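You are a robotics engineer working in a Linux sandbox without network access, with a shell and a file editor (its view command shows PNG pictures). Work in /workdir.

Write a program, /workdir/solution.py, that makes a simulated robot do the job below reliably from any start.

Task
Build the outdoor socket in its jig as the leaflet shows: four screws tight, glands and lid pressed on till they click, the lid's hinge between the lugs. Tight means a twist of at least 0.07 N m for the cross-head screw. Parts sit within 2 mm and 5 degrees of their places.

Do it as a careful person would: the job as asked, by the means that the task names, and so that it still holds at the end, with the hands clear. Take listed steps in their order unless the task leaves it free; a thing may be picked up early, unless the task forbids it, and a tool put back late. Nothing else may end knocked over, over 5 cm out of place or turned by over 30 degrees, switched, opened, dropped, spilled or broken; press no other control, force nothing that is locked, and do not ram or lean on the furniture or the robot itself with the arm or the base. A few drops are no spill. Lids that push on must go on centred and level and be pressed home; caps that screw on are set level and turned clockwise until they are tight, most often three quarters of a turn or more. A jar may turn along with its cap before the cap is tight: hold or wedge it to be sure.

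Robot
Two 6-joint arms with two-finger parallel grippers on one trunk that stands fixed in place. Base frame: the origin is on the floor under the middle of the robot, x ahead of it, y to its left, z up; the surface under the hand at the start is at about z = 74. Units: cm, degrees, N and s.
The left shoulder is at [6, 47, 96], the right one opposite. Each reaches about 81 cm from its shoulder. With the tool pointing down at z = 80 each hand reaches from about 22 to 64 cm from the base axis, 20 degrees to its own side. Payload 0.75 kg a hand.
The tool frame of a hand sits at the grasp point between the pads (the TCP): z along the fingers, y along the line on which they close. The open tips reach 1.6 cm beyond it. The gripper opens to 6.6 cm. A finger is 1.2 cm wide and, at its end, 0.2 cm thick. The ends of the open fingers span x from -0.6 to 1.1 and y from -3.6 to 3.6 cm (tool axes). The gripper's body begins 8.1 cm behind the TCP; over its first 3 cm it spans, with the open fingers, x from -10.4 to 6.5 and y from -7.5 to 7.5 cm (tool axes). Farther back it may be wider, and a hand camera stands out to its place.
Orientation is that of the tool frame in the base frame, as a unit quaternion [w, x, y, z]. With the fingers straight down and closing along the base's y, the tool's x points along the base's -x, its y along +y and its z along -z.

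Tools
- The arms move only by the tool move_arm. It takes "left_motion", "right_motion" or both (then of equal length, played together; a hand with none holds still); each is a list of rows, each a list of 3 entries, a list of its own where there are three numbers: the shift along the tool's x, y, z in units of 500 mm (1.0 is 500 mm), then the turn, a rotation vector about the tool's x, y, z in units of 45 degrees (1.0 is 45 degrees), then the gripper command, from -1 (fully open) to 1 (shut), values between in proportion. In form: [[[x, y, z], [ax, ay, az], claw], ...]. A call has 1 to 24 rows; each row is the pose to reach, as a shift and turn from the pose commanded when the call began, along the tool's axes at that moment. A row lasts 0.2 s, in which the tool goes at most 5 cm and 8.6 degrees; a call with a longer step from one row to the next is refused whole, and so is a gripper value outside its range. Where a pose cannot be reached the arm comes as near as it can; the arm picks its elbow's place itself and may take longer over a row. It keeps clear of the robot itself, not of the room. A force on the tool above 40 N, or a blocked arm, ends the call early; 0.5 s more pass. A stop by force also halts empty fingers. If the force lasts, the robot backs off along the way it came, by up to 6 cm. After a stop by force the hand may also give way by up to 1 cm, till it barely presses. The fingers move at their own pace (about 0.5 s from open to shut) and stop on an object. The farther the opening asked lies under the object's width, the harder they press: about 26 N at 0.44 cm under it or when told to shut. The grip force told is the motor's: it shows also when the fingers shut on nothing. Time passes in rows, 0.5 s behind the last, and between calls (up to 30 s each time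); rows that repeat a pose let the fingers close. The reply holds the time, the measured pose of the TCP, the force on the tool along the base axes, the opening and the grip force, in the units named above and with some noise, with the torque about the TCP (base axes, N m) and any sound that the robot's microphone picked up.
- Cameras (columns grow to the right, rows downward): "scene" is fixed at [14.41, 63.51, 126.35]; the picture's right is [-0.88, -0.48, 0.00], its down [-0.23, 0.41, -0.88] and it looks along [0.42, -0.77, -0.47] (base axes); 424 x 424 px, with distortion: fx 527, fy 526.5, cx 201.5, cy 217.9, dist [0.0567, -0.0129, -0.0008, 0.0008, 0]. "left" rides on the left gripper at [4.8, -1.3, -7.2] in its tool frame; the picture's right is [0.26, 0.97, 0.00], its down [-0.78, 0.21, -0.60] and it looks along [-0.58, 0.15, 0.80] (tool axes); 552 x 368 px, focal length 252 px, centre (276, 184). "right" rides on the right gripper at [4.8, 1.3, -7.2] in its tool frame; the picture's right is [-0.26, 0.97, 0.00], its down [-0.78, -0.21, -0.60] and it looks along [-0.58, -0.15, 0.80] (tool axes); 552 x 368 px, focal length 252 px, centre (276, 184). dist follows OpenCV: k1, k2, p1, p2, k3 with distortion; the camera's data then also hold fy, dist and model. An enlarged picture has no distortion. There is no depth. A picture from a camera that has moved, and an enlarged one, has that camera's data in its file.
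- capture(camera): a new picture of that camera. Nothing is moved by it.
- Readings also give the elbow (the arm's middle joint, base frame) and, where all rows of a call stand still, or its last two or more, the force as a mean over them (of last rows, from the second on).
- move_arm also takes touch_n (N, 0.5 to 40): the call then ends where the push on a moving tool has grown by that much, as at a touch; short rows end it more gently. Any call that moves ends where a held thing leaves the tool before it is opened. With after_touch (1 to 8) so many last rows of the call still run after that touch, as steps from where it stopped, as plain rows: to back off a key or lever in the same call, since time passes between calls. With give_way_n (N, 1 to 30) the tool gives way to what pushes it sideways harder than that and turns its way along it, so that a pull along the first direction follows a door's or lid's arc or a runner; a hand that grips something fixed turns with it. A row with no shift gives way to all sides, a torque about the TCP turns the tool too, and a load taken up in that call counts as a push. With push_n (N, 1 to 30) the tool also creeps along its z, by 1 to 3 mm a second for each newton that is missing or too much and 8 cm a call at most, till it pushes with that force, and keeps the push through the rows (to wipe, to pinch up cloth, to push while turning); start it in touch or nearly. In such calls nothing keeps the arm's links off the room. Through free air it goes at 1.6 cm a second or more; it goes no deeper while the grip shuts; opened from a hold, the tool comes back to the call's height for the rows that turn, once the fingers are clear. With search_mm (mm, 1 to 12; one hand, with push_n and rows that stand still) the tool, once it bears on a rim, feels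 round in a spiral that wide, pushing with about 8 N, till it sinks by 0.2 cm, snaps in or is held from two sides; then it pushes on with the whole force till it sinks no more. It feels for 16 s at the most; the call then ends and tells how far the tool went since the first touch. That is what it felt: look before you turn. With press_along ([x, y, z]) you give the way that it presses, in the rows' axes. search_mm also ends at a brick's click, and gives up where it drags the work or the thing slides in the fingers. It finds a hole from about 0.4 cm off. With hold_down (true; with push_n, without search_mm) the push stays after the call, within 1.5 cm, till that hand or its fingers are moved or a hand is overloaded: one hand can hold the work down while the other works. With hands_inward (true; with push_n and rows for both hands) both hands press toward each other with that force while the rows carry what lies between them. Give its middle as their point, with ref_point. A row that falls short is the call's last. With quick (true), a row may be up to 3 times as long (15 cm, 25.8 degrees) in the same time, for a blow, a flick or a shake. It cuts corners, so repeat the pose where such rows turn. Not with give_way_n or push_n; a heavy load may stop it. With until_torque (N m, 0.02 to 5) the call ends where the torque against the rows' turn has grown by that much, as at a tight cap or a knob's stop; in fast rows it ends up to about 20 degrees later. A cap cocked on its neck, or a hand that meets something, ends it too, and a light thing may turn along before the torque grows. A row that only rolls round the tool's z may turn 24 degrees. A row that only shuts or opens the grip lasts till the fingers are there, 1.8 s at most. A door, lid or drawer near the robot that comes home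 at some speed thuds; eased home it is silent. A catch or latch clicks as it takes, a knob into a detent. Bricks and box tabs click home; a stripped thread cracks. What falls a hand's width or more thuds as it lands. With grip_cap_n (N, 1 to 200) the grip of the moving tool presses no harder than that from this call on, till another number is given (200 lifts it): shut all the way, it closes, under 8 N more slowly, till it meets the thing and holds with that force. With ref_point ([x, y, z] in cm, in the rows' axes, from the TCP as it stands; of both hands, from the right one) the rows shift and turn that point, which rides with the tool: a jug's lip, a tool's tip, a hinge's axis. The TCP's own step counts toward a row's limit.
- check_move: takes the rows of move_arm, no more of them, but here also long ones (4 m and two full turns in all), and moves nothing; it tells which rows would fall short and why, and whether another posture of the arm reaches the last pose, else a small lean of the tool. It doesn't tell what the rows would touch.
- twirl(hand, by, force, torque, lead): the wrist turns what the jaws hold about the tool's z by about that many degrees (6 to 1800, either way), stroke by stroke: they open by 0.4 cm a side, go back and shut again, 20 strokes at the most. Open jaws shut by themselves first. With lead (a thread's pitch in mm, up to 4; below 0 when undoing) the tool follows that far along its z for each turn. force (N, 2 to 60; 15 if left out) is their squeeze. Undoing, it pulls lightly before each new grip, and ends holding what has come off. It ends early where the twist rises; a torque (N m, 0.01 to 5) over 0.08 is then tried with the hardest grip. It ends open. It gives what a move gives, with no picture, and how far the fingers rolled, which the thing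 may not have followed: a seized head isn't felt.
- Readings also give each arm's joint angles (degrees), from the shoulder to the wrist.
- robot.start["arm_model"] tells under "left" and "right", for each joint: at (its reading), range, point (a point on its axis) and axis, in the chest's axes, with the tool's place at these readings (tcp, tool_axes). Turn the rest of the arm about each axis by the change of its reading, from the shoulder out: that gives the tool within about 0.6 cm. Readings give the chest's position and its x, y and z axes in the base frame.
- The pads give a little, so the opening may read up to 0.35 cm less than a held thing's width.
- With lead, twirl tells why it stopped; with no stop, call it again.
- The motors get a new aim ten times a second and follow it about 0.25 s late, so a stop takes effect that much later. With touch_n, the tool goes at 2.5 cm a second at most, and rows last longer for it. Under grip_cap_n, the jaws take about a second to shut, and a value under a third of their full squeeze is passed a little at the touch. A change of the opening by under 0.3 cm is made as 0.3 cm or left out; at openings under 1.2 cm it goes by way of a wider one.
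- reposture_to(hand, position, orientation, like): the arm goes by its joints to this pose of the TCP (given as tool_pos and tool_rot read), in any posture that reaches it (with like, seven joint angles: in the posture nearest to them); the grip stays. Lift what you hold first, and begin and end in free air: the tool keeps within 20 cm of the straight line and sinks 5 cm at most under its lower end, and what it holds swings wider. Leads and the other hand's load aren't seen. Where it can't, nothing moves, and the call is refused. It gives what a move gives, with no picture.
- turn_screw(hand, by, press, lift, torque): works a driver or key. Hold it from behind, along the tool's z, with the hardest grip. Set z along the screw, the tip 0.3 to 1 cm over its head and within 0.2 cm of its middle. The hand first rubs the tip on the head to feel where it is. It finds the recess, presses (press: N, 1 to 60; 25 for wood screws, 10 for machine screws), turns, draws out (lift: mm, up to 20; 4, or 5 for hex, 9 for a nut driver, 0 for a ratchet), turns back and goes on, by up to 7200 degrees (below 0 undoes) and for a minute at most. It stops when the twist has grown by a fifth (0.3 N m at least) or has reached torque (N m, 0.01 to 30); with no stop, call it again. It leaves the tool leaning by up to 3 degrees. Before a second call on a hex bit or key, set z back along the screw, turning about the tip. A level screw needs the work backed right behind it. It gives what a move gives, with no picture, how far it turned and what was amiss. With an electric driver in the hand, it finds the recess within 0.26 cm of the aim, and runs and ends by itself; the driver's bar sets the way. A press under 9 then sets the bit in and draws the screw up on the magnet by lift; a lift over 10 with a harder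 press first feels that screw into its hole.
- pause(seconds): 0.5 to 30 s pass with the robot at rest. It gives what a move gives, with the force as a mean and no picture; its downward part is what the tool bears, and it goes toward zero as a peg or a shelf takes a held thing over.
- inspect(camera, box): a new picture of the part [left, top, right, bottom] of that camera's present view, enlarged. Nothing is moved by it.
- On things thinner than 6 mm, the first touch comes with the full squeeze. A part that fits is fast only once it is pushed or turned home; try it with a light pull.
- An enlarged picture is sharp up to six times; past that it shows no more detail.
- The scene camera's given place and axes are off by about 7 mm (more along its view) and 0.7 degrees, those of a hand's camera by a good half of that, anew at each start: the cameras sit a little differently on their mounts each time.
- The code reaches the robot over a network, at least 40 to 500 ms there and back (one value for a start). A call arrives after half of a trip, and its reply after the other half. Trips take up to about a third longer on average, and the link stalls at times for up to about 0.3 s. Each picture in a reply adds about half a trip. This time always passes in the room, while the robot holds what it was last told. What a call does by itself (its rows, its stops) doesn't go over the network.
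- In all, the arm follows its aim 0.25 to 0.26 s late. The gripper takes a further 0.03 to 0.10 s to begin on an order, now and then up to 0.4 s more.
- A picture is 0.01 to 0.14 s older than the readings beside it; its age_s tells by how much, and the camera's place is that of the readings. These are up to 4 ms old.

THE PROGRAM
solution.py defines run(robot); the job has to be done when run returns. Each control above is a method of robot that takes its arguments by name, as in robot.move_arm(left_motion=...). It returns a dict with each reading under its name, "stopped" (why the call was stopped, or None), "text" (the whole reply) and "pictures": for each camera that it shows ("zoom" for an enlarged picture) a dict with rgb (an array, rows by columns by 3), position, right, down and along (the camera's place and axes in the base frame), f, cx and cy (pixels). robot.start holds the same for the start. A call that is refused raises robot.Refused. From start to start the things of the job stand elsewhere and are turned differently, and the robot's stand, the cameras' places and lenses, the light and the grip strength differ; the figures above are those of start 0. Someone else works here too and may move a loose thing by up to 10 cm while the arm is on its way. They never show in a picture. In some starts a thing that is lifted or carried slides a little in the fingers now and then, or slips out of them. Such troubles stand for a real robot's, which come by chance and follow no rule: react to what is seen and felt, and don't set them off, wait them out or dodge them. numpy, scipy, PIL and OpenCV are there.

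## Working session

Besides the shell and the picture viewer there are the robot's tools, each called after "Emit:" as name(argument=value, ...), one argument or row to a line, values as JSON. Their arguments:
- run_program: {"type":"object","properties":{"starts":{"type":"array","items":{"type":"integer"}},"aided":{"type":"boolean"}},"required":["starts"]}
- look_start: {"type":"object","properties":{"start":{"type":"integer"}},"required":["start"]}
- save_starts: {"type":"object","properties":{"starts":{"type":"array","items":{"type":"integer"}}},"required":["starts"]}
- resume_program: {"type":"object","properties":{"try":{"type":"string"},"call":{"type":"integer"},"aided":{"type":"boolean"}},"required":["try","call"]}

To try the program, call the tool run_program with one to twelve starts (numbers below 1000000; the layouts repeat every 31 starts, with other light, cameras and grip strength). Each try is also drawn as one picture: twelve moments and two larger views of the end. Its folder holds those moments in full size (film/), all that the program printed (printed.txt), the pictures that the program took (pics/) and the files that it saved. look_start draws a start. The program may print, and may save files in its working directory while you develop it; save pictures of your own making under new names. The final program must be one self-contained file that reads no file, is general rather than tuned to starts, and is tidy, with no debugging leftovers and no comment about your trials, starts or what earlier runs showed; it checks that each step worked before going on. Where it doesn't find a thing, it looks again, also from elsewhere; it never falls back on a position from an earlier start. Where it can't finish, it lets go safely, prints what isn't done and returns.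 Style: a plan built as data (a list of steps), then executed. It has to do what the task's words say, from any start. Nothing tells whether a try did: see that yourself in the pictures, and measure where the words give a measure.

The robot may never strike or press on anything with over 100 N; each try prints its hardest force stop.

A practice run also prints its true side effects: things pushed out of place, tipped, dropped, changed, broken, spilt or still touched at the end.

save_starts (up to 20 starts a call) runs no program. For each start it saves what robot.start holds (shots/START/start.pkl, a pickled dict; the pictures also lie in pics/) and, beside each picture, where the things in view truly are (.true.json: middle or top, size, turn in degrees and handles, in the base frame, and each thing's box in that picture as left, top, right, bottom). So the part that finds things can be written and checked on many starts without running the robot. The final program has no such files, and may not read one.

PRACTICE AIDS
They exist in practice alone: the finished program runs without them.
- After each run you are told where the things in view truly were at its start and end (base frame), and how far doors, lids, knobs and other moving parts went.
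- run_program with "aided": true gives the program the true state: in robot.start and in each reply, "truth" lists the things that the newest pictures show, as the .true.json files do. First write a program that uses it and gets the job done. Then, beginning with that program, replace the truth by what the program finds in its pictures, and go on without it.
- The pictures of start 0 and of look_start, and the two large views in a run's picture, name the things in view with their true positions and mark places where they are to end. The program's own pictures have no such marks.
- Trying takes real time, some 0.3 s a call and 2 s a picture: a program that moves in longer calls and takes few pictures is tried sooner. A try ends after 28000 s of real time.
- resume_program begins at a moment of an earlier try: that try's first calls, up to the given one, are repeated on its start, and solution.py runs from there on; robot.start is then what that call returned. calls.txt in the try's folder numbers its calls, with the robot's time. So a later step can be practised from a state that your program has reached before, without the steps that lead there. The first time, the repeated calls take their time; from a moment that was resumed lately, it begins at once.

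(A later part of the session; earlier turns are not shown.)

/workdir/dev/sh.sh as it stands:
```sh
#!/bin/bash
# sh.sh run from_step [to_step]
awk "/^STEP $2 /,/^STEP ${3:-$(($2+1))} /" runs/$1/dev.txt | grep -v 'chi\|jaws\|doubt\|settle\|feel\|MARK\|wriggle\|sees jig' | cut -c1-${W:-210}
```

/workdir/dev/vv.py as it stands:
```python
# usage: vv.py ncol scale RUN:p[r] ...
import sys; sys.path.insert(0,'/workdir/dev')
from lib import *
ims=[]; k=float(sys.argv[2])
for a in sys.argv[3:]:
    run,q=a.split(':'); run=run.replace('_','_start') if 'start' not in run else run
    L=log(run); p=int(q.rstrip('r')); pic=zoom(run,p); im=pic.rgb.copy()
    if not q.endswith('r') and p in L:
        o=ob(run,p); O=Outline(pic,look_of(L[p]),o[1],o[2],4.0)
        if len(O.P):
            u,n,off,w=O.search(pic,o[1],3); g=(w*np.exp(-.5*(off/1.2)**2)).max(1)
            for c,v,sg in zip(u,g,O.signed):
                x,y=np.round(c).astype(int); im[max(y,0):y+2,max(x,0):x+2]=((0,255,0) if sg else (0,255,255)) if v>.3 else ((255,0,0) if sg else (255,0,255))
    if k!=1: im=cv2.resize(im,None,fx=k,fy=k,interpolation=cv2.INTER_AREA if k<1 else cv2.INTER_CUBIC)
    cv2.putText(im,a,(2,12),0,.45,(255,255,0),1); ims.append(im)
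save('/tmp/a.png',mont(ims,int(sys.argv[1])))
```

```bash
cd /workdir; W=170 dev/sh.sh 067_start182 18 19 | grep -v "reach" | head -40; grep -n "lid" runs/067_start182/dev.txt | cut -c1-170 | head -20; cat runs/067_start182/printed.txt | tail -12 | cut -c1-200
```

```text
STEP 18 press the lid on
[996] plan ('lid', (False,), 'left', 0, array([0.  , 0.  , 0.35]), 'F', array([29.  ,  3.02]), 90, array([-0., -0., -1.]), False)
[1008] pick (True, 5.21, array([ 0.07, -0.01,  0.12,  0.57,  0.5 ,  0.85]))
[1024] plan ('lid', (False,), 'right', 22, array([ 0.  , -0.  ,  0.35]), 'F', array([50.54, -4.32]), 0, array([ 0.37, -0.  , -0.93]), True)
[1031] pick (False, 6.55, None)
[1035] plan ('lid', (False,), 'left', 29, array([-0.02,  0.36,  0.4 ]), 'n', array([28.99,  3.02]), 105, array([-0.47, -0.12, -0.88]), False)
[1054] pick (False, 6.59, None)
[1054] plan ('lid', (False,), 'left', 29, array([-0.02,  0.36,  0.39]), 'n', array([28.99,  3.02]), 105, array([-0.46, -0.11, -0.88]), False)
[1058] pick (False, 6.59, None)
TROUBLE in 18 press the lid on : could not find the lid
TROUBLE in 18 press the lid on : could not find the lid
TROUBLE in 18 press the lid on : could not find the lid
TROUBLE in 18 press the lid on : could not find the lid
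TROUBLE in 18 press the lid on : could not find the lid
TROUBLE in 18 press the lid on : could not find the lid
TROUBLE in 18 press the lid on : could not find the lid
29:  [37 p15] r sees lid 0.81 n225 reach 1.0 d [-0.06  0.18 -0.46] [ 3.8 -3.9 -1.3]
874:STEP 18 press the lid on
875:[996] plan ('lid', (False,), 'left', 0, array([0.  , 0.  , 0.35]), 'F', array([29.  ,  3.02]), 90, array([-0., -0., -1.]), False)
877:  [1001 p274] l sees lid 0.85 n270 reach 1.3 d [ 0.2  0.3 -0.1] [ 0.6 -0.8  0.1]
879:  [1003 p275] l sees lid 0.79 n357 reach 0.4 d [ 0.02 -0.05  0.02] [ 0.3  0.3 -0.2]
883:  [1008 p276] l sees lid 0.80 n350 reach 0.3 d [-0.03 -0.03  0.04] [-0.2 -0.8  0.7]
885:  [1012 p277] l sees lid 0.84 n351 reach 0.2 d [-0.01  0.01  0.01] [ 0.1 -0.1  0. ]
894:  [1024 p278] l sees lid 0.93 n290 reach 1.2 d [ 0.04 -0.04  0.07] [-1.7  0.4  0.6]
896:[1024] plan ('lid', (False,), 'right', 22, array([ 0.  , -0.  ,  0.35]), 'F', array([50.54, -4.32]), 0, array([ 0.37, -0.  , -0.93]), True)
898:  [1031 p279] r sees lid 0.00 n258 reach 1.3 d [ 0.99 -1.74 -0.08] [ 0.1  0.  -3.9]
900:  [1035 p281] r sees lid 0.90 n233 reach 2.0 d [-1.92 -0.14 -0.  ] [-0.8  0.1  4.4]
901:  [1035 p281] r sees lid 0.75 n229 reach 2.0 d [-1.87 -0.11 -0.23] [ 0.7 -0.7 -2.4]
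903:[1035] plan ('lid', (False,), 'left', 29, array([-0.02,  0.36,  0.4 ]), 'n', array([28.99,  3.02]), 105, array([-0.47, -0.12, -0.88]), False)
905:  [1043 p282] l sees lid 0.90 n307 reach 1.4 d [-0.01  0.07  0.11] [ 0.1  0.8 -1.1]
907:  [1045 p283] l sees lid 0.89 n415 reach 0.5 d [ 0.   -0.02 -0.02] [-0.1  0.  -0.1]
914:[1054] plan ('lid', (False,), 'left', 29, array([-0.02,  0.36,  0.39]), 'n', array([28.99,  3.02]), 105, array([-0.46, -0.11, -0.88]), False)
916:  [1058 p284] l sees lid 0.16 n244 reach 1.4 d [-0.3   1.44  1.93] [8.3 2.4 2.2]
918:  [1067 p287] l sees lid 0.16 n224 reach 2.0 d [-1.32 -0.58 -1.23] [-0.5  0.3 -3.4]
919:  [1067 p287] l sees lid 0.19 n213 reach 2.0 d [-1.17 -0.79 -0.88] [-0.1 -0.3  1.5]
936:TROUBLE in 18 press the lid on : could not find the lid
TROUBLE in 13 drive screw 1 tight : the right arm cannot go straight to where it should
TROUBLE in 18 press the lid on : could not find the lid
TROUBLE in 18 press the lid on : could not find the lid
TROUBLE in 18 press the lid on : could not find the lid
TROUBLE in 18 press the lid on : could not find the lid
TROUBLE in 18 press the lid on : could not find the lid
TROUBLE in 18 press the lid on : could not find the lid
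TROUBLE in 18 press the lid on : could not find the lid
```

View /workdir/runs/067_start182/film.png

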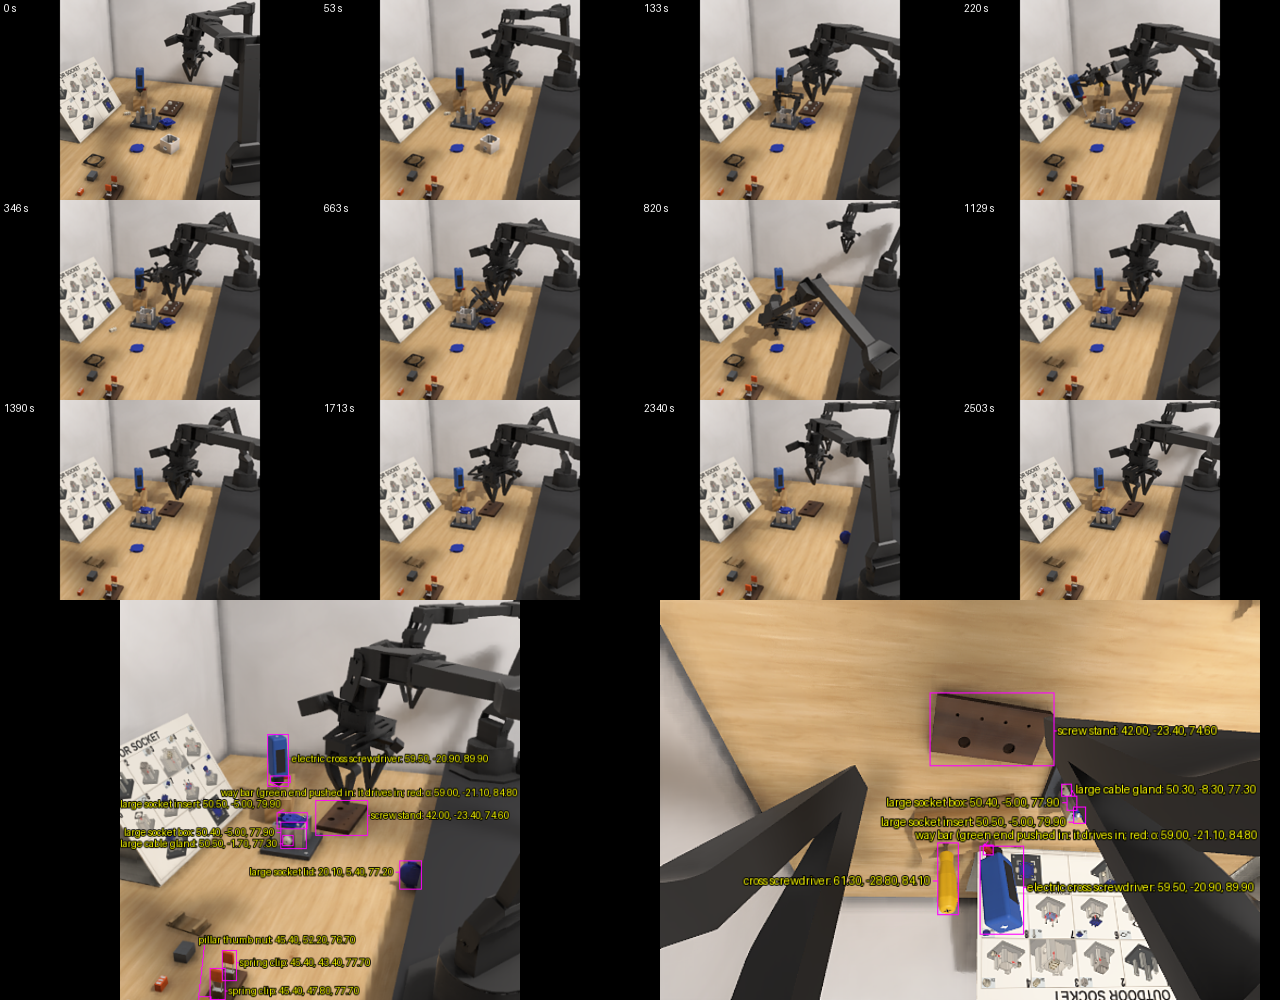

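```bash
cd /workdir; sed -n 874,920p runs/067_start182/dev.txt | cut -c1-200; grep -n "" runs/067_start182/calls.txt | sed -n 1025,1060p | cut -c1-200
```

```text
STEP 18 press the lid on
[996] plan ('lid', (False,), 'left', 0, array([0.  , 0.  , 0.35]), 'F', array([29.  ,  3.02]), 90, array([-0., -0., -1.]), False)
[997] jaws (6.6, 6.57)
  [1001 p274] l sees lid 0.85 n270 reach 1.3 d [ 0.2  0.3 -0.1] [ 0.6 -0.8  0.1]
    chi 3.6 [-0.   -0.    0.1  -0.28 -0.92 -0.01] [0.01 0.01 0.02 0.64 0.43 0.2 ] [-0.7 -0.1  0.2  2.6 -1.8  4.  -0.5  0.5 -0.1]
  [1003 p275] l sees lid 0.79 n357 reach 0.4 d [ 0.02 -0.05  0.02] [ 0.3  0.3 -0.2]
    chi 0.6 [ 0.    0.   -0.02  0.44 -0.03  0.01] [0.01 0.   0.01 0.49 0.33 0.17] [-0.7 -0.1  0.2  2.6 -1.8  4.  -0.5  0.5 -0.1]
[1004] settle (array([-0.03,  0.06, -0.08]), array([-0.24,  0.02, -0.16]))
[1006] jaws (0, 5.21)
  [1008 p276] l sees lid 0.80 n350 reach 0.3 d [-0.03 -0.03  0.04] [-0.2 -0.8  0.7]
[1008] pick (True, 5.21, array([ 0.07, -0.01,  0.12,  0.57,  0.5 ,  0.85]))
  [1012 p277] l sees lid 0.84 n351 reach 0.2 d [-0.01  0.01  0.01] [ 0.1 -0.1  0. ]
   feel left 1.24 short 1.31 [ 0.37 -0.21  1.31] [-0.8  0.7 -0.1]
   feel left 1.04 short 1.09 [ 0.31 -0.12  1.09] [ 1.1 -2.7 -0.1]
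   feel left 0.84 short 0.93 [ 0.3  -0.07  0.93] [ 0.8 -2.9  0.1]
   feel left 0.64 short 0.68 [ 0.29 -0.01  0.68] [ 1.4 -2.8  0.5]
   feel left 0.44 short 0.60 [0.28 0.03 0.6 ] [ 1.2 -2.8  0.5]
   feel left 0.24 short 0.21 [0.24 0.08 0.21] [ 0.5 -2.2  0.4]
   feel left 0.04 short 0.19 [0.29 0.   0.19] [ 0.7 -2.1  3.2]
[1022] jaws (6.6, 6.59)
  [1024 p278] l sees lid 0.93 n290 reach 1.2 d [ 0.04 -0.04  0.07] [-1.7  0.4  0.6]
    chi 8.0 [ 0.   -0.   -0.07 -0.4  -1.72  0.  ] [0.01 0.01 0.02 0.68 0.48 0.18] [-0.6 -0.1  0.2  2.6 -1.8  4.  -0.6  0.4 -0.1]
[1024] plan ('lid', (False,), 'right', 22, array([ 0.  , -0.  ,  0.35]), 'F', array([50.54, -4.32]), 0, array([ 0.37, -0.  , -0.93]), True)
[1025] jaws (6.6, 6.55)
  [1031 p279] r sees lid 0.00 n258 reach 1.3 d [ 0.99 -1.74 -0.08] [ 0.1  0.  -3.9]
[1031] pick (False, 6.55, None)
  [1035 p281] r sees lid 0.90 n233 reach 2.0 d [-1.92 -0.14 -0.  ] [-0.8  0.1  4.4]
  [1035 p281] r sees lid 0.75 n229 reach 2.0 d [-1.87 -0.11 -0.23] [ 0.7 -0.7 -2.4]
    chi 0.1 [-0.    0.    0.   -0.09 -0.78  0.  ] [0.01 0.02 0.05 0.79 0.93 0.43] [-0.9 -0.2 -0.4  3.3 -0.6  2.6 -0.2  0.4 -0.2]
[1035] plan ('lid', (False,), 'left', 29, array([-0.02,  0.36,  0.4 ]), 'n', array([28.99,  3.02]), 105, array([-0.47, -0.12, -0.88]), False)
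[1036] jaws (6.6, 6.59)
  [1043 p282] l sees lid 0.90 n307 reach 1.4 d [-0.01  0.07  0.11] [ 0.1  0.8 -1.1]
    chi 0.3 [ 0.   -0.   -0.11 -0.83  0.09 -0.01] [0.   0.02 0.01 0.23 0.26 0.34] [-0.6 -0.1  0.2  2.6 -1.8  4.  -0.6  0.4 -0.1]
  [1045 p283] l sees lid 0.89 n415 reach 0.5 d [ 0.   -0.02 -0.02] [-0.1  0.  -0.1]
    chi 0.0 [-0.    0.    0.02 -0.02 -0.1   0.  ] [0.   0.01 0.01 0.19 0.2  0.32] [-0.6 -0.1  0.2  2.6 -1.8  4.  -0.6  0.4 -0.1]
[1049] settle (array([-0.02, -0.01, -0.12]), array([-0.04,  0.06,  0.06]))
[1050] settle (array([-0.01, -0.03,  0.06]), array([ 0.04, -0.03, -0.02]))
[1052] jaws (0, 1.05)
[1053] jaws (6.6, 6.59)
[1054] pick (False, 6.59, None)
[1054] plan ('lid', (False,), 'left', 29, array([-0.02,  0.36,  0.39]), 'n', array([28.99,  3.02]), 105, array([-0.46, -0.11, -0.88]), False)
[1055] jaws (6.6, 6.59)
  [1058 p284] l sees lid 0.16 n244 reach 1.4 d [-0.3   1.44  1.93] [8.3 2.4 2.2]
[1058] pick (False, 6.59, None)
  [1067 p287] l sees lid 0.16 n224 reach 2.0 d [-1.32 -0.58 -1.23] [-0.5  0.3 -3.4]
  [1067 p287] l sees lid 0.19 n213 reach 2.0 d [-1.17 -0.79 -0.88] [-0.1 -0.3  1.5]
  [1072 p288] r sees jig 0.76 n1034 reach 0.6 d [ 0.08 -0.04 -0.02] [-0.1 -0.2  0.1]
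1025:1025 1756.8 s move_arm
1026:1026 1757.0 s check_move
1027:1027 1762.4 s move_arm
1028:1028 1762.7 s check_move
1029:1029 1766.4 s move_arm
1030:1030 1769.8 s move_arm
1031:1031 1770.0 s inspect
1032:1032 1770.3 s check_move
1033:1033 1772.8 s move_arm
1034:1034 1772.9 s inspect
1035:1035 1773.5 s inspect
1036:1036 1778.3 s move_arm
1037:1037 1778.5 s check_move
1038:1038 1781.7 s move_arm
1039:1039 1784.8 s move_arm
1040:1040 1784.9 s check_move
1041:1041 1789.6 s move_arm
1042:1042 1794.2 s move_arm
1043:1043 1794.4 s inspect
1044:1044 1796.2 s move_arm
1045:1045 1796.4 s inspect
1046:1046 1799.0 s move_arm
1047:1047 1801.5 s move_arm
1048:1048 1803.9 s move_arm
1049:1049 1806.4 s move_arm
1050:1050 1808.8 s move_arm
1051:1051 1811.1 s move_arm
1052:1052 1812.7 s move_arm
1053:1053 1814.8 s move_arm
1054:1054 1816.6 s move_arm
1055:1055 1821.0 s move_arm
1056:1056 1821.1 s check_move
1057:1057 1822.5 s move_arm
1058:1058 1822.7 s inspect
1059:1059 1823.1 s check_move
1060:1060 1826.6 s move_arm
```

```bash
cd /workdir; export OMP_NUM_THREADS=1 OPENBLAS_NUM_THREADS=1; python3 dev/vv.py 3 0.8 067_182:278 067_182:279 067_182:280r 067_182:282 067_182:283 067_182:284
```

```text
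(no output)
```

View /tmp/a.png

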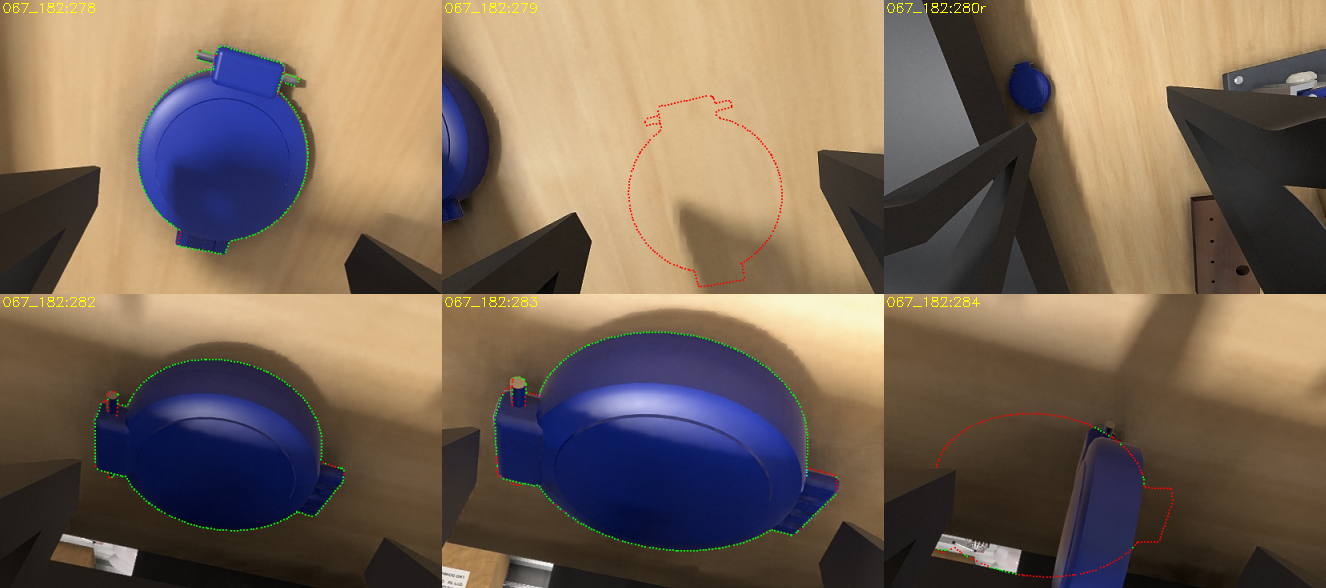

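```bash
cd /workdir; awk '/^STEP 8 /,/^STEP 10 /' runs/067_start167/dev.txt | grep -v "feel\|settle\|jaws\|MARK" | cut -c1-190 | head -120
```

```text
STEP 8 set the insert on the gasket
[476] plan ('insert', (False,), 'right', 22, array([0.  , 0.  , 0.75]), 'F', array([50.47, -4.41]), 0, array([ 0.35,  0.13, -0.93]), True)
  [482 p119] r sees insert 0.93 n656 reach 1.3 d [ 0.08  0.15 -0.04] [0.2 0.1 0.1]
    chi 0.4 [-0.   -0.    0.04 -0.16  0.15  0.  ] [0.   0.01 0.02 0.35 0.42 0.13] [-0.7 -0.1 -0.2  2.6 -0.7  0.9 -0.2  0.3 -0.1]
  [484 p120] r sees insert 0.93 n786 reach 0.3 d [-0.02 -0.02 -0.03] [ 0.2  0.  -0. ]
    chi 0.4 [ 0.   -0.    0.03 -0.14  0.2   0.  ] [0.   0.   0.01 0.28 0.32 0.11] [-0.7 -0.1 -0.2  2.6 -0.7  0.9 -0.2  0.3 -0.1]
  [493 p121] r sees insert 0.92 n658 reach 0.3 d [-0.13 -0.49 -0.01] [ 0.4  0.3 -4.6]
[493] pick (True, 4.44, array([-0.38, -0.14,  0.04,  0.3 , -0.18, -4.33]))
  doubt 0.09
  doubt 0.09
  doubt 0.09
  doubt 0.09
  [496] STOPPED stopped in row 23 (right hand): the held thing left the tool; the commanded pose is now the measured one
TROUBLE in 8 set the insert on the gasket : the insert slipped out of the fingers
  [500 p122] r sees jig 0.72 n1729 reach 0.4 d [-0.02  0.06 -0.  ] [0.  0.2 0.1]
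    chi 0.7 [ 0.02 -0.06  0.   -0.03 -0.15 -0.08] [0.01 0.01 0.03 0.12 0.14 0.09] [-0.7 -0.1 -0.2  2.6 -0.7  0.9 -0.2  0.3 -0.1]
  [502 p124] r sees insert 0.30 n525 reach 2.3 d [-2.85 -1.56  0.66] [-0.8 -0.1 -0. ]
  [502 p124] r sees insert 0.42 n597 reach 2.3 d [-2.64 -1.77 -1.27] [-1.8  7.6 -1.6]
  [506 p125] r sees jig 0.83 n1215 reach 0.4 d [-0.02 -0.08 -0.01] [-0.3  0.   0.1]
    chi 0.9 [ 0.02  0.08  0.01  0.26 -0.03 -0.07] [0.02 0.01 0.02 0.12 0.14 0.11] [-0.7 -0.1 -0.2  2.6 -0.7  0.9 -0.2  0.3 -0.1]
  [508 p127] r sees insert 0.25 n263 reach 2.3 d [ 0.15  1.96 -0.7 ] [-1.  -1.8  0. ]
  [508 p127] r sees insert 0.26 n492 reach 2.3 d [-1.71  0.98  1.28] [3.9 3.  3.5]
  [511 p128] r sees jig 0.73 n931 reach 0.5 d [ 0.   -0.03 -0.09] [-0.1  0.   0.1]
    chi 1.1 [-0.    0.03  0.09  0.12 -0.02 -0.12] [0.03 0.01 0.04 0.15 0.17 0.12] [-0.7 -0.1 -0.2  2.6 -0.7  0.9 -0.2  0.3 -0.1]
  [513 p130] r sees insert 0.74 n533 reach 2.3 d [ 0.02  0.13 -1.9 ] [-3.5 -0.3 -5.3]
  [513 p130] r sees insert 0.40 n471 reach 2.3 d [ 1.09  1.43 -0.44] [2.  1.1 2.1]
  [513 p130] r sees insert 0.33 n451 reach 2.3 d [ 1.03  1.51 -1.02] [-2.4  0.6  1.5]
  [513 p130] r sees insert 0.43 n348 reach 2.3 d [ 2.12 -1.12 -4.83] [ 57.3 -69.3  -2.6]
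  [513 p130] r sees insert 0.41 n476 reach 2.3 d [0.83 1.33 0.11] [ 0.2  2.5 -4. ]
  [513 p130] r sees insert 0.98 n522 reach 2.3 d [ 0.15  0.2  -0.28] [-2.7 -4.   0.5]
    chi 5.2 [ 0.02 -0.   -0.28 -0.13 -4.82 -0.  ] [0.01 0.01 0.06 0.32 0.32 0.18] [-0.7 -0.1 -0.2  2.6 -0.7  0.9 -0.2  0.3 -0.1]
[513] plan ('insert', (False,), 'right', 0, array([-0.01,  0.  ,  1.15]), 'F', array([29. , -2.9]), 0, array([-0.  ,  0.08, -1.  ]), False)
  [518 p131] r sees insert 0.91 n577 reach 1.3 d [ 0.04 -0.13 -0.01] [-0.1 -0.1 -0.2]
    chi 0.0 [ 0.   -0.   -0.01  0.   -0.14  0.  ] [0.01 0.   0.02 0.21 0.23 0.14] [-0.7 -0.1 -0.2  2.6 -0.7  0.9 -0.2  0.3 -0.1]
  [520 p132] r sees insert 0.91 n675 reach 0.3 d [ 0.02 -0.03  0.01] [-0.1 -0.  -0. ]
    chi 0.0 [-0.    0.    0.01  0.1  -0.1   0.01] [0.01 0.   0.02 0.19 0.22 0.13] [-0.7 -0.1 -0.2  2.6 -0.7  0.9 -0.2  0.3 -0.1]
  [522 p133] r sees insert 0.91 n678 reach 0.3 d [-0.02  0.01 -0.02] [ 0.1 -0.1  0. ]
    chi 0.0 [ 0.   -0.   -0.02 -0.13 -0.   -0.01] [0.01 0.   0.02 0.18 0.21 0.12] [-0.7 -0.1 -0.2  2.6 -0.7  0.9 -0.2  0.3 -0.1]
  [531 p134] r sees insert 0.88 n588 reach 0.3 d [ 0.01 -0.01  0.02] [ 0.4 -0.3 -0.2]
[531] pick (True, 5.88, array([ 0.05, -0.  , -0.16,  0.35,  0.1 ,  0.21]))
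  [534 p135] r sees insert 0.91 n583 reach 0.2 d [-0. -0.  0.] [ 0.1 -0.   0.1]
  [546 p136] r sees insert 0.94 n557 reach 1.1 d [ 0.01 -0.19 -0.29] [-4.9 -0.1  0.3]
    chi 5.5 [ 0.02 -0.   -0.29 -0.07 -4.94 -0.  ] [0.01 0.   0.02 0.21 0.26 0.14] [-0.7 -0.1 -0.2  2.6 -0.7  0.9 -0.2  0.3 -0.1]
[546] plan ('insert', (False,), 'right', 44, array([-0.41, -0.  , -0.58]), 'F', array([28.65, -2.4 ]), -60, array([-0.43,  0.75, -0.5 ]), False)
  [551 p137] r sees insert 0.92 n558 reach 1.3 d [ 0.07 -0.    0.03] [-0.3  0.1  0.1]
    chi 0.0 [-0.   -0.    0.03  0.1  -0.3   0.01] [0.01 0.   0.02 0.19 0.22 0.15] [-0.7 -0.1 -0.2  2.6 -0.7  0.9 -0.2  0.3 -0.1]
  [553 p138] r sees insert 0.90 n686 reach 0.4 d [ 0.01 -0.02 -0.01] [-0.  -0.  -0.1]
    chi 0.0 [ 0.   -0.   -0.01 -0.03 -0.04 -0.  ] [0.01 0.   0.01 0.16 0.18 0.13] [-0.7 -0.1 -0.2  2.6 -0.7  0.9 -0.2  0.3 -0.1]
  [559 p139] r sees insert 0.87 n484 reach 0.3 d [ 0.01 -0.    0.02] [-0.  -0.4  0.1]
[559] pick (True, 4.88, array([ 0.05, -0.  ,  0.09,  0.38, -0.1 , -0.18]))
  [563 p140] r sees insert 0.66 n485 reach 0.2 d [-0.  0. -0.] [-0.1 -0.   0. ]
  [563 p140] r sees insert 0.66 n485 reach 0.8 d [-0.  0. -0.] [-0.1 -0.   0. ]
  [575 p141] r sees insert 0.63 n521 reach 1.1 d [ 0.01 -0.07 -0.17] [3.3 1.7 0.5]
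    chi 2.8 [ 0.15  0.    0.06 -0.06 -3.72  0.18] [0.01 0.01 0.01 0.18 0.22 0.16] [-0.7 -0.1 -0.2  2.6 -0.7  0.9 -0.2  0.3 -0.1]
[575] plan ('insert', (False,), 'left', 36, array([0.  , 0.  , 0.75]), 'F', array([28.97, -3.1 ]), 75, array([ 0.05, -0.59, -0.81]), False)
  [582 p142] l sees insert 0.90 n646 reach 1.5 d [-0.3   0.12 -0.02] [1.  0.4 0.5]
    chi 0.2 [ 0.02  0.    0.01 -0.05 -1.03  0.12] [0.01 0.01 0.03 0.38 0.37 0.15] [ 0.2 -0.1 -0.  -1.2 -2.4 -4.3 -0.8  0.9  0. ]
  [584 p143] l sees insert 0.86 n755 reach 0.5 d [-0.01  0.01 -0.03] [-0.3 -0.1 -0.1]
    chi 0.0 [ 0.02  0.    0.01  0.01  0.29 -0.03] [0.01 0.   0.02 0.31 0.32 0.13] [ 0.2 -0.1 -0.  -1.2 -2.4 -4.3 -0.8  0.9  0. ]
[590] pick (False, 5.81, None)
[590] plan ('insert', (False,), 'left', 44, array([ 0.  , -0.  ,  0.75]), 'F', array([28.97, -3.1 ]), 75, array([-0.06, -0.69, -0.72]), False)
  [594 p144] l sees insert 0.18 n565 reach 1.4 d [ 2.28 -0.59  0.36] [ 1.9 -4.8 -7.6]
[594] pick (False, 5.81, None)
  [600 p146] l sees insert 0.22 n466 reach 2.3 d [ 0.3   1.66 -0.91] [-0.7 -0.1 -2.5]
  [600 p146] l sees insert 0.86 n392 reach 2.3 d [ 0.6  -0.41 -0.11] [-21.4  80.    0.6]
  [600 p146] l sees insert 0.86 n393 reach 2.3 d [-0.02 -0.41 -0.11] [-24.6 -79.1  -4.4]
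  [600 p146] l sees insert 0.86 n398 reach 2.3 d [ 0.35  0.81 -0.18] [-138.1   10.     1.7]
  [600 p146] l sees insert 0.86 n397 reach 2.3 d [ 0.21 -0.51 -0.12] [ 3.5 -0.2  3.7]
  [600 p146] l sees insert 0.18 n449 reach 2.3 d [0.89 1.64 0.12] [-0.4 -0.2  3.6]
    chi 1163.9 [  0.11   0.     0.04  30.2   25.18 -72.92] [0.06 0.01 0.03 0.2  0.21 0.24] [ 0.3 -0.1 -0.  -1.  -2.4 -4.2 -0.9  0.8  0. ]
[600] plan ('insert', (False,), 'left', 8, array([0.  , 0.  , 0.75]), 'F', array([29.07,  2.93]), 135, array([ 0.13, -0.06, -0.99]), False)
  [605 p147] l sees insert 0.96 n556 reach 1.5 d [ 0.18 -0.04  0.04] [ 0.6 -0.1  0.2]
    chi 0.1 [-0.04 -0.   -0.02 -0.02 -0.64  0.04] [0.01 0.01 0.03 0.5  0.59 0.15] [ 0.2 -0.1 -0.  -1.2 -2.4 -4.3 -0.8  0.9  0. ]
  [607 p148] l sees insert 0.95 n664 reach 0.5 d [-0.06  0.02 -0.04] [-0.2  0.   0. ]
    chi 0.0 [ 0.04  0.    0.02  0.    0.16 -0.01] [0.01 0.01 0.02 0.4  0.46 0.13] [ 0.2 -0.1 -0.  -1.2 -2.4 -4.3 -0.8  0.9  0. ]
  [609 p149] l sees insert 0.94 n671 reach 0.5 d [ 0.02 -0.03  0.03] [ 0.1  0.1 -0. ]
    chi 0.0 [-0.03  0.   -0.01  0.03 -0.08 -0.08] [0.01 0.01 0.02 0.39 0.46 0.13] [ 0.2 -0.1 -0.  -1.2 -2.4 -4.3 -0.8  0.9  0. ]
  [614 p150] l sees insert 0.92 n608 reach 0.3 d [-0.02  0.05 -0.01] [-0.7  0.  -1. ]
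[614] pick (True, 4.44, array([-0.07, -0.04,  0.08, -0.48, -0.72,  0.1 ]))
  [618 p151] l sees insert 0.92 n599 reach 0.2 d [-0. -0.  0.] [-0.1  0.1  0. ]
  [629 p152] l sees insert 0.95 n604 reach 1.2 d [-0.03  0.   -0.12] [-0.   0.1  0.1]
    chi 2.1 [ 0.    0.    0.12 -0.08  0.08 -0.  ] [0.01 0.01 0.02 0.37 0.42 0.14] [ 0.2 -0.1 -0.1 -1.2 -2.4 -4.3 -0.8  0.9  0.1]
[629] plan ('insert', (False,), 'right', 22, array([-0.  ,  0.  ,  0.75]), 'F', array([50.47, -4.41]), 0, array([ 0.37,  0.07, -0.93]), True)
  [637 p153] r sees insert 0.02 n669 reach 1.3 d [-0.72  1.03 -0.01] [ 0.  -0.1  4.6]
[637] pick (False, 5.81, None)
  [642 p155] r sees insert 0.87 n548 reach 2.3 d [-0.3   0.36 -0.15] [-0.   0.2  2.1]
  [642 p155] r sees insert 0.31 n484 reach 2.3 d [-0.35  0.58 -1.58] [-1.8 -1.2  3.1]
  [642 p155] r sees insert 0.23 n487 reach 2.3 d [-0.26  0.23 -0.66] [-1.2 -3.3 -4.2]
  [642 p155] r sees insert 0.35 n218 reach 2.3 d [-2.02  1.07 -1.62] [0.7 0.7 1.7]
  [642 p155] r sees insert 0.28 n489 reach 2.3 d [-0.15  0.22  0.03] [-3.7 -1.3  1.2]
  [642 p155] r sees insert 0.52 n469 reach 2.3 d [-0.18  0.37  1.65] [ 0.1 -0.1 -3.9]
    chi 0.3 [ 0.    0.    0.15 -0.17  0.13  0.  ] [0.02 0.01 0.04 0.52 0.45 0.19] [-0.7 -0.1 -0.2  2.6 -0.7  0.9 -0.2  0.3 -0.1]
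[642] plan ('insert', (False,), 'right', 22, array([ 0.  , -0.  ,  0.75]), 'F', array([50.47, -4.41]), 0, array([ 0.37, -0.  , -0.93]), True)
  [646 p156] r sees insert 0.93 n633 reach 1.3 d [ 0.04 -0.07  0.03] [ 0.3 -0.2 -0.1]
    chi 0.0 [-0.    0.   -0.03  0.33  0.09 -0.  ] [0.   0.01 0.02 0.36 0.44 0.14] [-0.7 -0.1 -0.2  2.6 -0.7  0.9 -0.2  0.3 -0.1]
  [648 p157] r sees insert 0.92 n757 reach 0.4 d [-0.03  0.    0.02] [ 0.1  0.1 -0. ]
    chi 0.0 [-0.    0.   -0.02 -0.05  0.15  0.  ] [0.   0.   0.01 0.27 0.32 0.11] [-0.7 -0.1 -0.2  2.6 -0.7  0.9 -0.2  0.3 -0.1]
  [654 p158] r sees insert 0.93 n650 reach 0.3 d [ 0.02 -0.05 -0.04] [-0.2  0.2 -0.7]
[654] pick (True, 4.44, array([-0.02,  0.02,  0.05,  0.36, -0.06, -0.43]))
  doubt 0.10
  doubt 0.10
  doubt 0.10
  doubt 0.10
  [659 p159] r sees insert 0.86 n658 reach 0.2 d [-0.   -0.01  0.  ] [-0.1  0.3  0.1]
  [660 p160] r sees jig 0.91 n306 reach 0.3 d [0.01 0.02 0.06] [ 0.1 -0.1  0. ]
    chi 1.0 [-0.01 -0.02 -0.06 -0.12  0.15 -0.02] [0.01 0.01 0.03 0.11 0.11 0.09] [-0.8 -0.1 -0.2  2.7 -0.7  0.9 -0.2  0.3 -0.1]
  line up [-0.22 -0.05  1.13] [ 0.3  1.  -0.3]
  [662 p161] r sees insert 0.86 n658 reach 0.2 d [0. 0. 0.] [-0.1  0.  -0. ]
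  [663 p162] r sees jig 0.92 n325 reach 0.2 d [ 0.   -0.01  0.02] [ 0.  -0.1 -0. ]
    chi 0.5 [-0.    0.01 -0.02 -0.03  0.07  0.01] [0.01 0.01 0.03 0.1  0.1  0.09] [-0.8 -0.1 -0.2  2.7 -0.7  0.9 -0.2  0.3 -0.1]
  line up [-0.13  0.09  0.15] [0.2 0.4 0.1]
  [664 p163] r sees insert 0.87 n659 reach 0.2 d [-0. -0. -0.] [-0.   0.   0.1]
  [665 p164] r sees jig 0.93 n326 reach 0.1 d [0.01 0.03 0.04] [ 0.1 -0.1  0. ]
    chi 1.2 [-0.01 -0.03 -0.04 -0.07  0.09 -0.03] [0.01 0.01 0.03 0.1  0.1  0.08] [-0.8 -0.1 -0.2  2.7 -0.7  0.9 -0.2  0.3 -0.1]
  line up [-0.14  0.07  1.63] [0.1 0.4 0.1]
  [672 p165] r sees insert 0.86 n659 reach 0.2 d [ 0.01 -0.    0.01] [-0.  -0.3 -0. ]
  [673 p166] r sees jig 0.96 n339 reach 0.1 d [-0.01 -0.03 -0.03] [ 0.1  0.  -0.1]
    chi 1.2 [ 0.01  0.03  0.03 -0.06 -0.04  0.07] [0.01 0.01 0.02 0.1  0.09 0.08] [-0.8 -0.1 -0.2  2.7 -0.7  0.9 -0.2  0.3 -0.1]
  line up [ 0.02 -0.2  -0.12] [-0.4 -0.1 -0. ]
  [680 p167] r sees insert 0.88 n655 reach 0.2 d [-0.    0.   -0.01] [-0.   0.1  0. ]
```

```bash
cd /workdir; awk '/^STEP 9 /,/^STEP 10 /' runs/067_start167/dev.txt | grep -v "chi \|MARK\|sees screw 1 0\|doubt" | cut -c1-170 | head -90; awk '/^STEP 8 /,/^STEP 9 /' runs/067_start167/dev.txt | tail -22 | cut -c1-170
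```

```text
STEP 9 stand screw 1 in its hole
[698] plan ('screw 1', (False,), 'right', 29, array([ 0. ,  0. , -0.4]), 'n', array([52.76, -2.12]), 15, array([ 0.42,  0.24, -0.87]), True)
[699] jaws (1.6, 1.59)
  [703 p171] r sees stand 0.87 n494 reach 1.3 d [-0.01  0.01  0.03] [ 0.2  0.3 -0.2]
[710] settle (array([-0.05,  0.01, -0.01]), array([-0.18, -0.21,  0.56]))
[712] jaws (0, 0.81)
[714] pick (True, 0.81, array([ 0.05, -0.01, -0.07,  0.17, -0.87, -0.34]))
  [717 p176] r sees jig 0.85 n771 reach 0.3 d [-0.01 -0.05 -0.04] [-0.1 -0.4 -0.2]
  [718 p177] r sees screw hole 0.50 n58 reach 0.3 d [ 0.02  0.01 -0.01] [ 0.  0. -0.]
  [720 p179] r sees screw hole 0.52 n58 reach 0.1 d [0.02 0.01 0.02] [ 0. -0. -0.]
  line up [-0.05 -0.01  0.72] [-0.9  0.5  0.5]
[726] settle (array([-0.09,  0.03, -0.07]), array([ 0.01, -0.34, -0.09]))
  [728 p181] r sees screw hole 0.00 n0 reach 0.2 d [0.08 0.14 0.16] [ 0. -0. -0.]
  line up [-0.09  0.04 -0.07] [ 0.3  0.  -0.2]
[734] settle (array([-0.05, -0.08,  0.18]), array([ 0.09, -0.25, -0.11]))
  [736 p183] r sees screw hole 0.24 n40 reach 0.2 d [ 0.06 -0.1   0.07] [-0.  -0.2 -0. ]
  line up [-0.02 -0.08  0.17] [-0.2 -0.2 -0.3]
   feel left 1.42 short 1.34 [-0.26  0.01  1.34] [-0.2 -0.1  0.1]
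   feel left 1.17 short 1.19 [-0.24  0.07  1.19] [-0.  -0.2 -0.1]
   feel left 0.92 short 1.08 [-0.19  0.12  1.08] [-1.5 -1.1  2. ]
  [742 p185] r sees screw hole 0.00 n0 reach 0.2 d [ 0.19 -0.23  0.13] [-0. -0. -0.]
  line up [ 0.03 -0.31 -0.11] [-0.1  1.  -0.3]
[746] settle (array([-0.04,  0.  ,  0.08]), array([ 0.23, -0.41,  0.24]))
  [748 p187] r sees screw hole 0.57 n39 reach 0.2 d [ 0.    0.02 -0.03] [ 0.1 -0.1  0. ]
  line up [ 0.   -0.03  0.08] [-0.6 -0.4  0.1]
   feel left 1.33 short 1.41 [-0.01  0.09  1.41] [0.6 0.8 0.2]
   feel left 1.08 short 1.12 [0.04 0.05 1.12] [0.9 0.3 0.5]
   feel left 0.83 short 1.08 [0.09 0.09 1.08] [-0.5 -0.9  1.9]
   feel left 0.58 short 1.03 [0.23 0.17 1.03] [-1. -2.  4.]
  [755 p189] r sees screw hole 0.48 n53 reach 0.2 d [ 0.02  0.02 -0.02] [-0. -0. -0.]
  line up [-0.11  0.39  0.79] [-0.9  2.3  0.2]
[761] settle (array([0.  , 0.04, 0.05]), array([0.  , 0.05, 0.02]))
  [763 p191] r sees screw hole 0.63 n31 reach 0.2 d [ 0.02 -0.03 -0.02] [ 0.  0. -0.]
  line up [-0.03  0.02  0.03] [-0.6  1.5 -0. ]
[769] settle (array([-0.04,  0.14,  0.25]), array([ 0.07, -0.17, -0.02]))
  [771 p193] r sees screw hole 0.25 n52 reach 0.2 d [-0.    0.26  0.23] [ 0.3 -0.1 -0. ]
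  line up [-0.02  0.15  0.24] [-0.1  0.5 -0. ]
[775] settle (array([ 0.01, -0.05,  0.05]), array([ 0.03, -0.11, -0.07]))
  [777 p195] r sees screw hole 0.61 n26 reach 0.2 d [ 0.03 -0.06  0.01] [-0.1 -0.1 -0. ]
  line up [ 0.02 -0.05  0.04] [-0.3  0.3 -0.1]
   feel left 1.29 short 1.30 [-0.09 -0.05  1.3 ] [-0.3 -0.3 -0.1]
   feel left 1.04 short 1.11 [-0.09 -0.03  1.11] [-1.4 -1.7  1.2]
   feel left 0.79 short 1.11 [0.08 0.04 1.11] [-0.6 -0.4  1.8]
   feel left 0.54 short 1.10 [0.15 0.1  1.1 ] [-0.7 -1.4  3.2]
  [784 p197] r sees screw hole 0.32 n32 reach 0.2 d [-0.04  0.08 -0.01] [0. 0. 0.]
  line up [-0.29 -0.09  0.15] [-1.4  2.5  0. ]
[790] settle (array([-0.01,  0.07, -0.01]), array([-0.23, -0.14,  0.07]))
  [792 p199] r sees screw hole 0.57 n10 reach 0.2 d [ 0.09 -0.17  0.02] [-0.1 -0.  -0. ]
  line up [-0.01  0.06 -0.03] [-0.6  0.8  0. ]
[796] settle (array([ 0.01, -0.01,  0.12]), array([-0.19, -0.24,  0.27]))
  [798 p201] r sees screw hole 0.53 n21 reach 0.3 d [ 0.13 -0.18  0.1 ] [0. 0. 0.]
  line up [0.06 0.01 0.01] [ 0.1 -0.3  0.3]
   feel left 1.26 short 1.25 [-0.01 -0.12  1.25] [-0.2 -0.5  0.3]
   feel left 1.01 short 1.15 [-0.02 -0.15  1.15] [-1.6 -1.3  1.9]
   feel left 0.76 short 1.12 [ 0.07 -0.09  1.12] [-1.8 -2.5  3.6]
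  [804 p203] r sees screw hole 0.00 n0 reach 0.3 d [0. 0. 0.] [-0. -0.  0.]
  line up [-0.16  0.1  -0.06] [-1.4  1.4  0.1]
[808] settle (array([-0.01, -0.01, -0.06]), array([-0.12,  0.27,  0.01]))
  [810 p205] r sees screw hole 0.00 n0 reach 0.3 d [ 0. -0.  0.] [ 0. -0.  0.]
  line up [-0.03 -0.02 -0.06] [-0.6  0.5 -0.1]
   feel left 1.19 short 1.28 [0.11 0.09 1.28] [ 0.7  1.  -0.4]
   feel left 0.94 short 1.12 [ 0.1  -0.03  1.12] [0.4 1.  0.3]
   feel left 0.69 short 1.12 [0.16 0.02 1.12] [-0.7 -0.6  2.8]
  [816 p207] r sees screw hole 0.00 n0 reach 0.3 d [-0.  0. -0.] [ 0. -0. -0.]
  line up [-0.07 -0.03  0.13] [-0.6  0.9 -0.6]
[822] settle (array([-0.03, -0.01, -0.  ]), array([ 0.1 , -0.3 ,  0.01]))
  [824 p209] r sees screw hole 0.00 n0 reach 0.3 d [ 0. -0.  0.] [0. 0. 0.]
  line up [-0.02 -0.01 -0.  ] [ 0.1 -0.3  0. ]
   feel left 1.25 short 1.13 [-0.19 -0.    1.13] [-1.2 -1.5  2.4]
  [828 p211] r sees screw hole 0.00 n0 reach 0.3 d [ 0. -0. -0.] [ 0.  0. -0.]
  line up [ 0.1  -0.55 -0.09] [-0.8  0.5 -0.1]
[833] settle (array([-0.  , -0.03,  0.08]), array([ 0.  , -0.01, -0.26]))
  [835 p213] r sees screw hole 0.00 n0 reach 0.3 d [ 0.  0. -0.] [0. 0. 0.]
  line up [-0.   -0.03  0.08] [ 0.  -0.  -0.3]
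   feel left 1.33 short 1.23 [-0.01 -0.04  1.23] [0.6 0.1 0.7]
   feel left 1.08 short 1.16 [ 0.01 -0.03  1.16] [0.6 0.4 1. ]
   feel left 0.83 short 1.15 [0.05 0.   1.15] [-0.2 -0.8  2.8]
  [841 p215] r sees screw hole 0.00 n0 reach 0.3 d [0. 0. 0.] [-0. -0. -0.]
  line up [ 0.06  0.02 -0.03] [-0.5  0.1 -0.3]
[847] settle (array([ 0.07,  0.02, -0.02]), array([-0.1 , -0.1 ,  0.07]))
  [849 p217] r sees screw hole 0.00 n0 reach 0.3 d [ 0. -0.  0.] [ 0.  0. -0.]
  line up [ 0.08  0.02 -0.02] [-0.1 -0.1  0.1]
[855] settle (array([ 0.08, -0.14, -0.16]), array([-0.2 ,  0.29, -0.3 ]))
  [857 p219] r sees screw hole 0.00 n0 reach 0.3 d [ 0.  0. -0.] [-0.  0.  0.]
  line up [ 0.07 -0.15 -0.16] [-0.2  0.3 -0.3]
[862] settle (array([-0.05,  0.01,  0.02]), array([0.07, 0.06, 0.15]))
  [864 p221] r sees screw hole 0.00 n0 reach 0.3 d [0. 0. 0.] [-0. -0. -0.]
  line up [-0.05  0.01  0.02] [0.1 0.1 0.2]
   feel left 1.27 short 1.23 [ 0.02 -0.06  1.23] [ 0.1 -0.   0.5]
   feel left 1.02 short 1.23 [ 0.08 -0.01  1.23] [-1.4 -1.9  3.1]
  line up [-0.07  0.07 -0.1 ] [-0.   0.1 -0. ]
   feel left 1.70 short 1.69 [-0.09  0.12  1.69] [0.9 1.9 0.5]
   feel left 1.50 short 1.43 [-0.14  0.09  1.43] [1.6 1.8 0.5]
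   feel left 1.30 short 1.30 [-0.15  0.1   1.3 ] [1.4 1.4 0.2]
   feel left 1.10 short 1.20 [-0.17  0.09  1.2 ] [0.4 0.5 0.2]
   feel left 0.90 short 0.84 [-0.2   0.05  0.84] [-0.6 -0.8  0.1]
   feel left 0.70 short 0.77 [-0.15  0.11  0.77] [ 0.1 -0.1  0.2]
   feel left 0.50 short 0.58 [-0.16  0.12  0.58] [-0.2 -0.2  0.4]
   feel left 0.30 short 0.40 [-0.13  0.1   0.4 ] [-0.  -0.5  0.7]
   feel left 0.10 short 0.13 [-0.09  0.06  0.13] [-0.7 -1.1  1.4]
   feel left -0.10 short 0.09 [0.   0.05 0.09] [1.1 0.9 1.4]
   feel left -0.30 short -0.04 [-0.01  0.02 -0.04] [ 0.4 -0.6  1.7]
   feel left -0.50 short -0.05 [ 0.    0.01 -0.05] [-1.4 -1.6  3.8]
[694] jaws (5.8, 5.81)
[696] jaws (6.6, 6.59)
  [697 p169] r sees jig 0.88 n833 reach 0.2 d [-0.04  0.01 -0.05] [ 0.1  0.  -0. ]
    chi 1.8 [ 0.04 -0.01  0.05 -0.05 -0.02  0.02] [0.01 0.01 0.02 0.1  0.09 0.07] [-0.8 -0.1 -0.2  2.6 -0.7  0.9 -0.2  0.3 -0.1]
  [698 p170] r sees insert 0.89 n707 reach 0.6 d [-0.    0.03 -0.05] [-0.2 -0.2  0.2]
  misfit insert [ 0.    0.02  0.   -0.21 -0.18  0.23]
CPU 51
MARK s9 call 698 clock 1252.0
STEP 9 stand screw 1 in its hole
```

```bash
cd /workdir; export OMP_NUM_THREADS=1 OPENBLAS_NUM_THREADS=1; python3 dev/vv.py 4 0.6 067_167:170 067_167:177 067_167:179 067_167:181 067_167:183 067_167:187 067_167:191 067_167:195 067_167:199 067_167:203 067_167:209 067_167:221; awk '/^STEP 9 /,/^STEP 10 /' runs/067_start167/dev.txt | grep -v "chi \|MARK\|sees screw\|doubt\|feel\|settle" | cut -c1-190 | sed -n 30,90p
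```

```text
  line up [-0.23  0.04 -0.01] [-0.   0.2  0. ]
  line up [ 0.1   0.06 -0.12] [ 0.1 -0.1  0.1]
  line up [-0.01  0.04  0.03] [-0.  -0.2 -0.1]
  line up [-0.08  0.03  0.02] [-0.8  0.4 -0. ]
  line up [ 0.04 -0.02 -0.06] [ 0.2  0.3 -0.2]
TROUBLE in 9 stand screw 1 in its hole : screw 1 does not go into its hole
  [905 p233] r sees jig 0.82 n552 reach 0.3 d [ 0.03 -0.08 -0.03] [ 0.1 -0.3 -0.3]
  line up [-0.08  0.5   1.22] [-0.3 -0.1  0.5]
  line up [0.21 0.05 0.5 ] [ 0.7  0.  -0.1]
  line up [ 0.02  0.01 -0.06] [ 0.2  0.2 -0.3]
  line up [-0.15  0.17  0.05] [-0.1  0.2 -0. ]
  line up [-0.02  0.03  0.16] [ 0.1 -0.1  0.1]
  line up [-0.07 -0.14 -0.04] [-0.5  0.  -0.1]
  line up [ 0.01  0.03 -0.07] [-0.1 -0.1  0.2]
  line up [-0.36  0.18 -0.02] [-0.6  0.3  0.4]
  line up [-0.01 -0.1  -0.05] [-0.1  0.1  0. ]
  line up [ 0.01 -0.03  0.  ] [-0.1  0.2 -0.3]
  line up [0.14 0.07 0.19] [-0.  -0.3  0.2]
  line up [0.19 0.07 0.33] [ 1.8  0.5 -0.3]
  line up [-0.1  -0.11 -0.33] [-0.2  0.2  0.1]
  line up [-0.92 -0.46  0.91] [ 6.4 11.   0.9]
  line up [-0.03 -0.    0.3 ] [ 0.3  0.1 -0.1]
  line up [-0.09  0.07  0.28] [-0.6 -0.1  0.1]
TROUBLE in 9 stand screw 1 in its hole : the screw 1 cannot be lined up
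  [1013 p268] r sees jig 0.46 n861 reach 0.3 d [ 0.01 -0.02 -0.05] [ 0.3 -0.2 -0.2]
  line up [-0.11  0.02  0.97] [-0.8 -0.3  0.2]
  line up [0.01 0.31 0.6 ] [ 0.4 -0.7  0.2]
  line up [-0.04  0.29  0.6 ] [ 0.8 -0.   0. ]
  line up [0.04 0.24 0.58] [ 0.2 -0.5  0.5]
  line up [0.02 0.2  0.61] [ 0.5 -0.2  0.2]
  [1050] STOPPED stopped in row 1 (right hand): the force on the tool passed its limit at 40 N (the readings are from after the stop); the commanded pose is now the measured one
TROUBLE in 9 stand screw 1 in its hole : the right arm was stopped: stopped in row 1 (right hand): the force on the tool passed its limit at 40 N (the readings are from after the stop); the 
  [1055] STOPPED stopped in row 12 (right hand): the force on the tool passed its limit at 40 N (the readings are from after the stop); the commanded pose is now the measured one
TROUBLE in 9 stand screw 1 in its hole : the right arm was stopped on its way: stopped in row 12 (right hand): the force on the tool passed its limit at 40 N (the readings are from after the
  [1060] STOPPED stopped in row 18 (right hand): the force on the tool passed its limit at 59 N (the readings are from after the stop); the commanded pose is now the measured one
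TROUBLE in 9 stand screw 1 in its hole : the right arm was stopped on its way: stopped in row 18 (right hand): the force on the tool passed its limit at 59 N (the readings are from after the
  [1066 p283] r sees jig 0.36 n293 reach 0.3 d [-0.02 -0.19  0.24] [-0.5 -0.4  0. ]
  line up [ 0.26 -0.46  0.68] [-0.8 -0.   0.1]
  line up [ 0.04 -0.13  1.13] [ 0.3 -0.2 -0.3]
  line up [0.31 0.13 1.18] [ 0.9 -1.1 -0.1]
  [1088] STOPPED stopped in row 4 (right hand): the force on the tool passed its limit at 42 N (the readings are from after the stop); the commanded pose is now the measured one
TROUBLE in 9 stand screw 1 in its hole : the right arm was stopped: stopped in row 4 (right hand): the force on the tool passed its limit at 42 N (the readings are from after the stop); the 
  [1090] STOPPED stopped in row 9 (right hand): the held thing left the tool; the commanded pose is now the measured one
TROUBLE in 9 stand screw 1 in its hole : the screw 1 slipped out of the fingers
```

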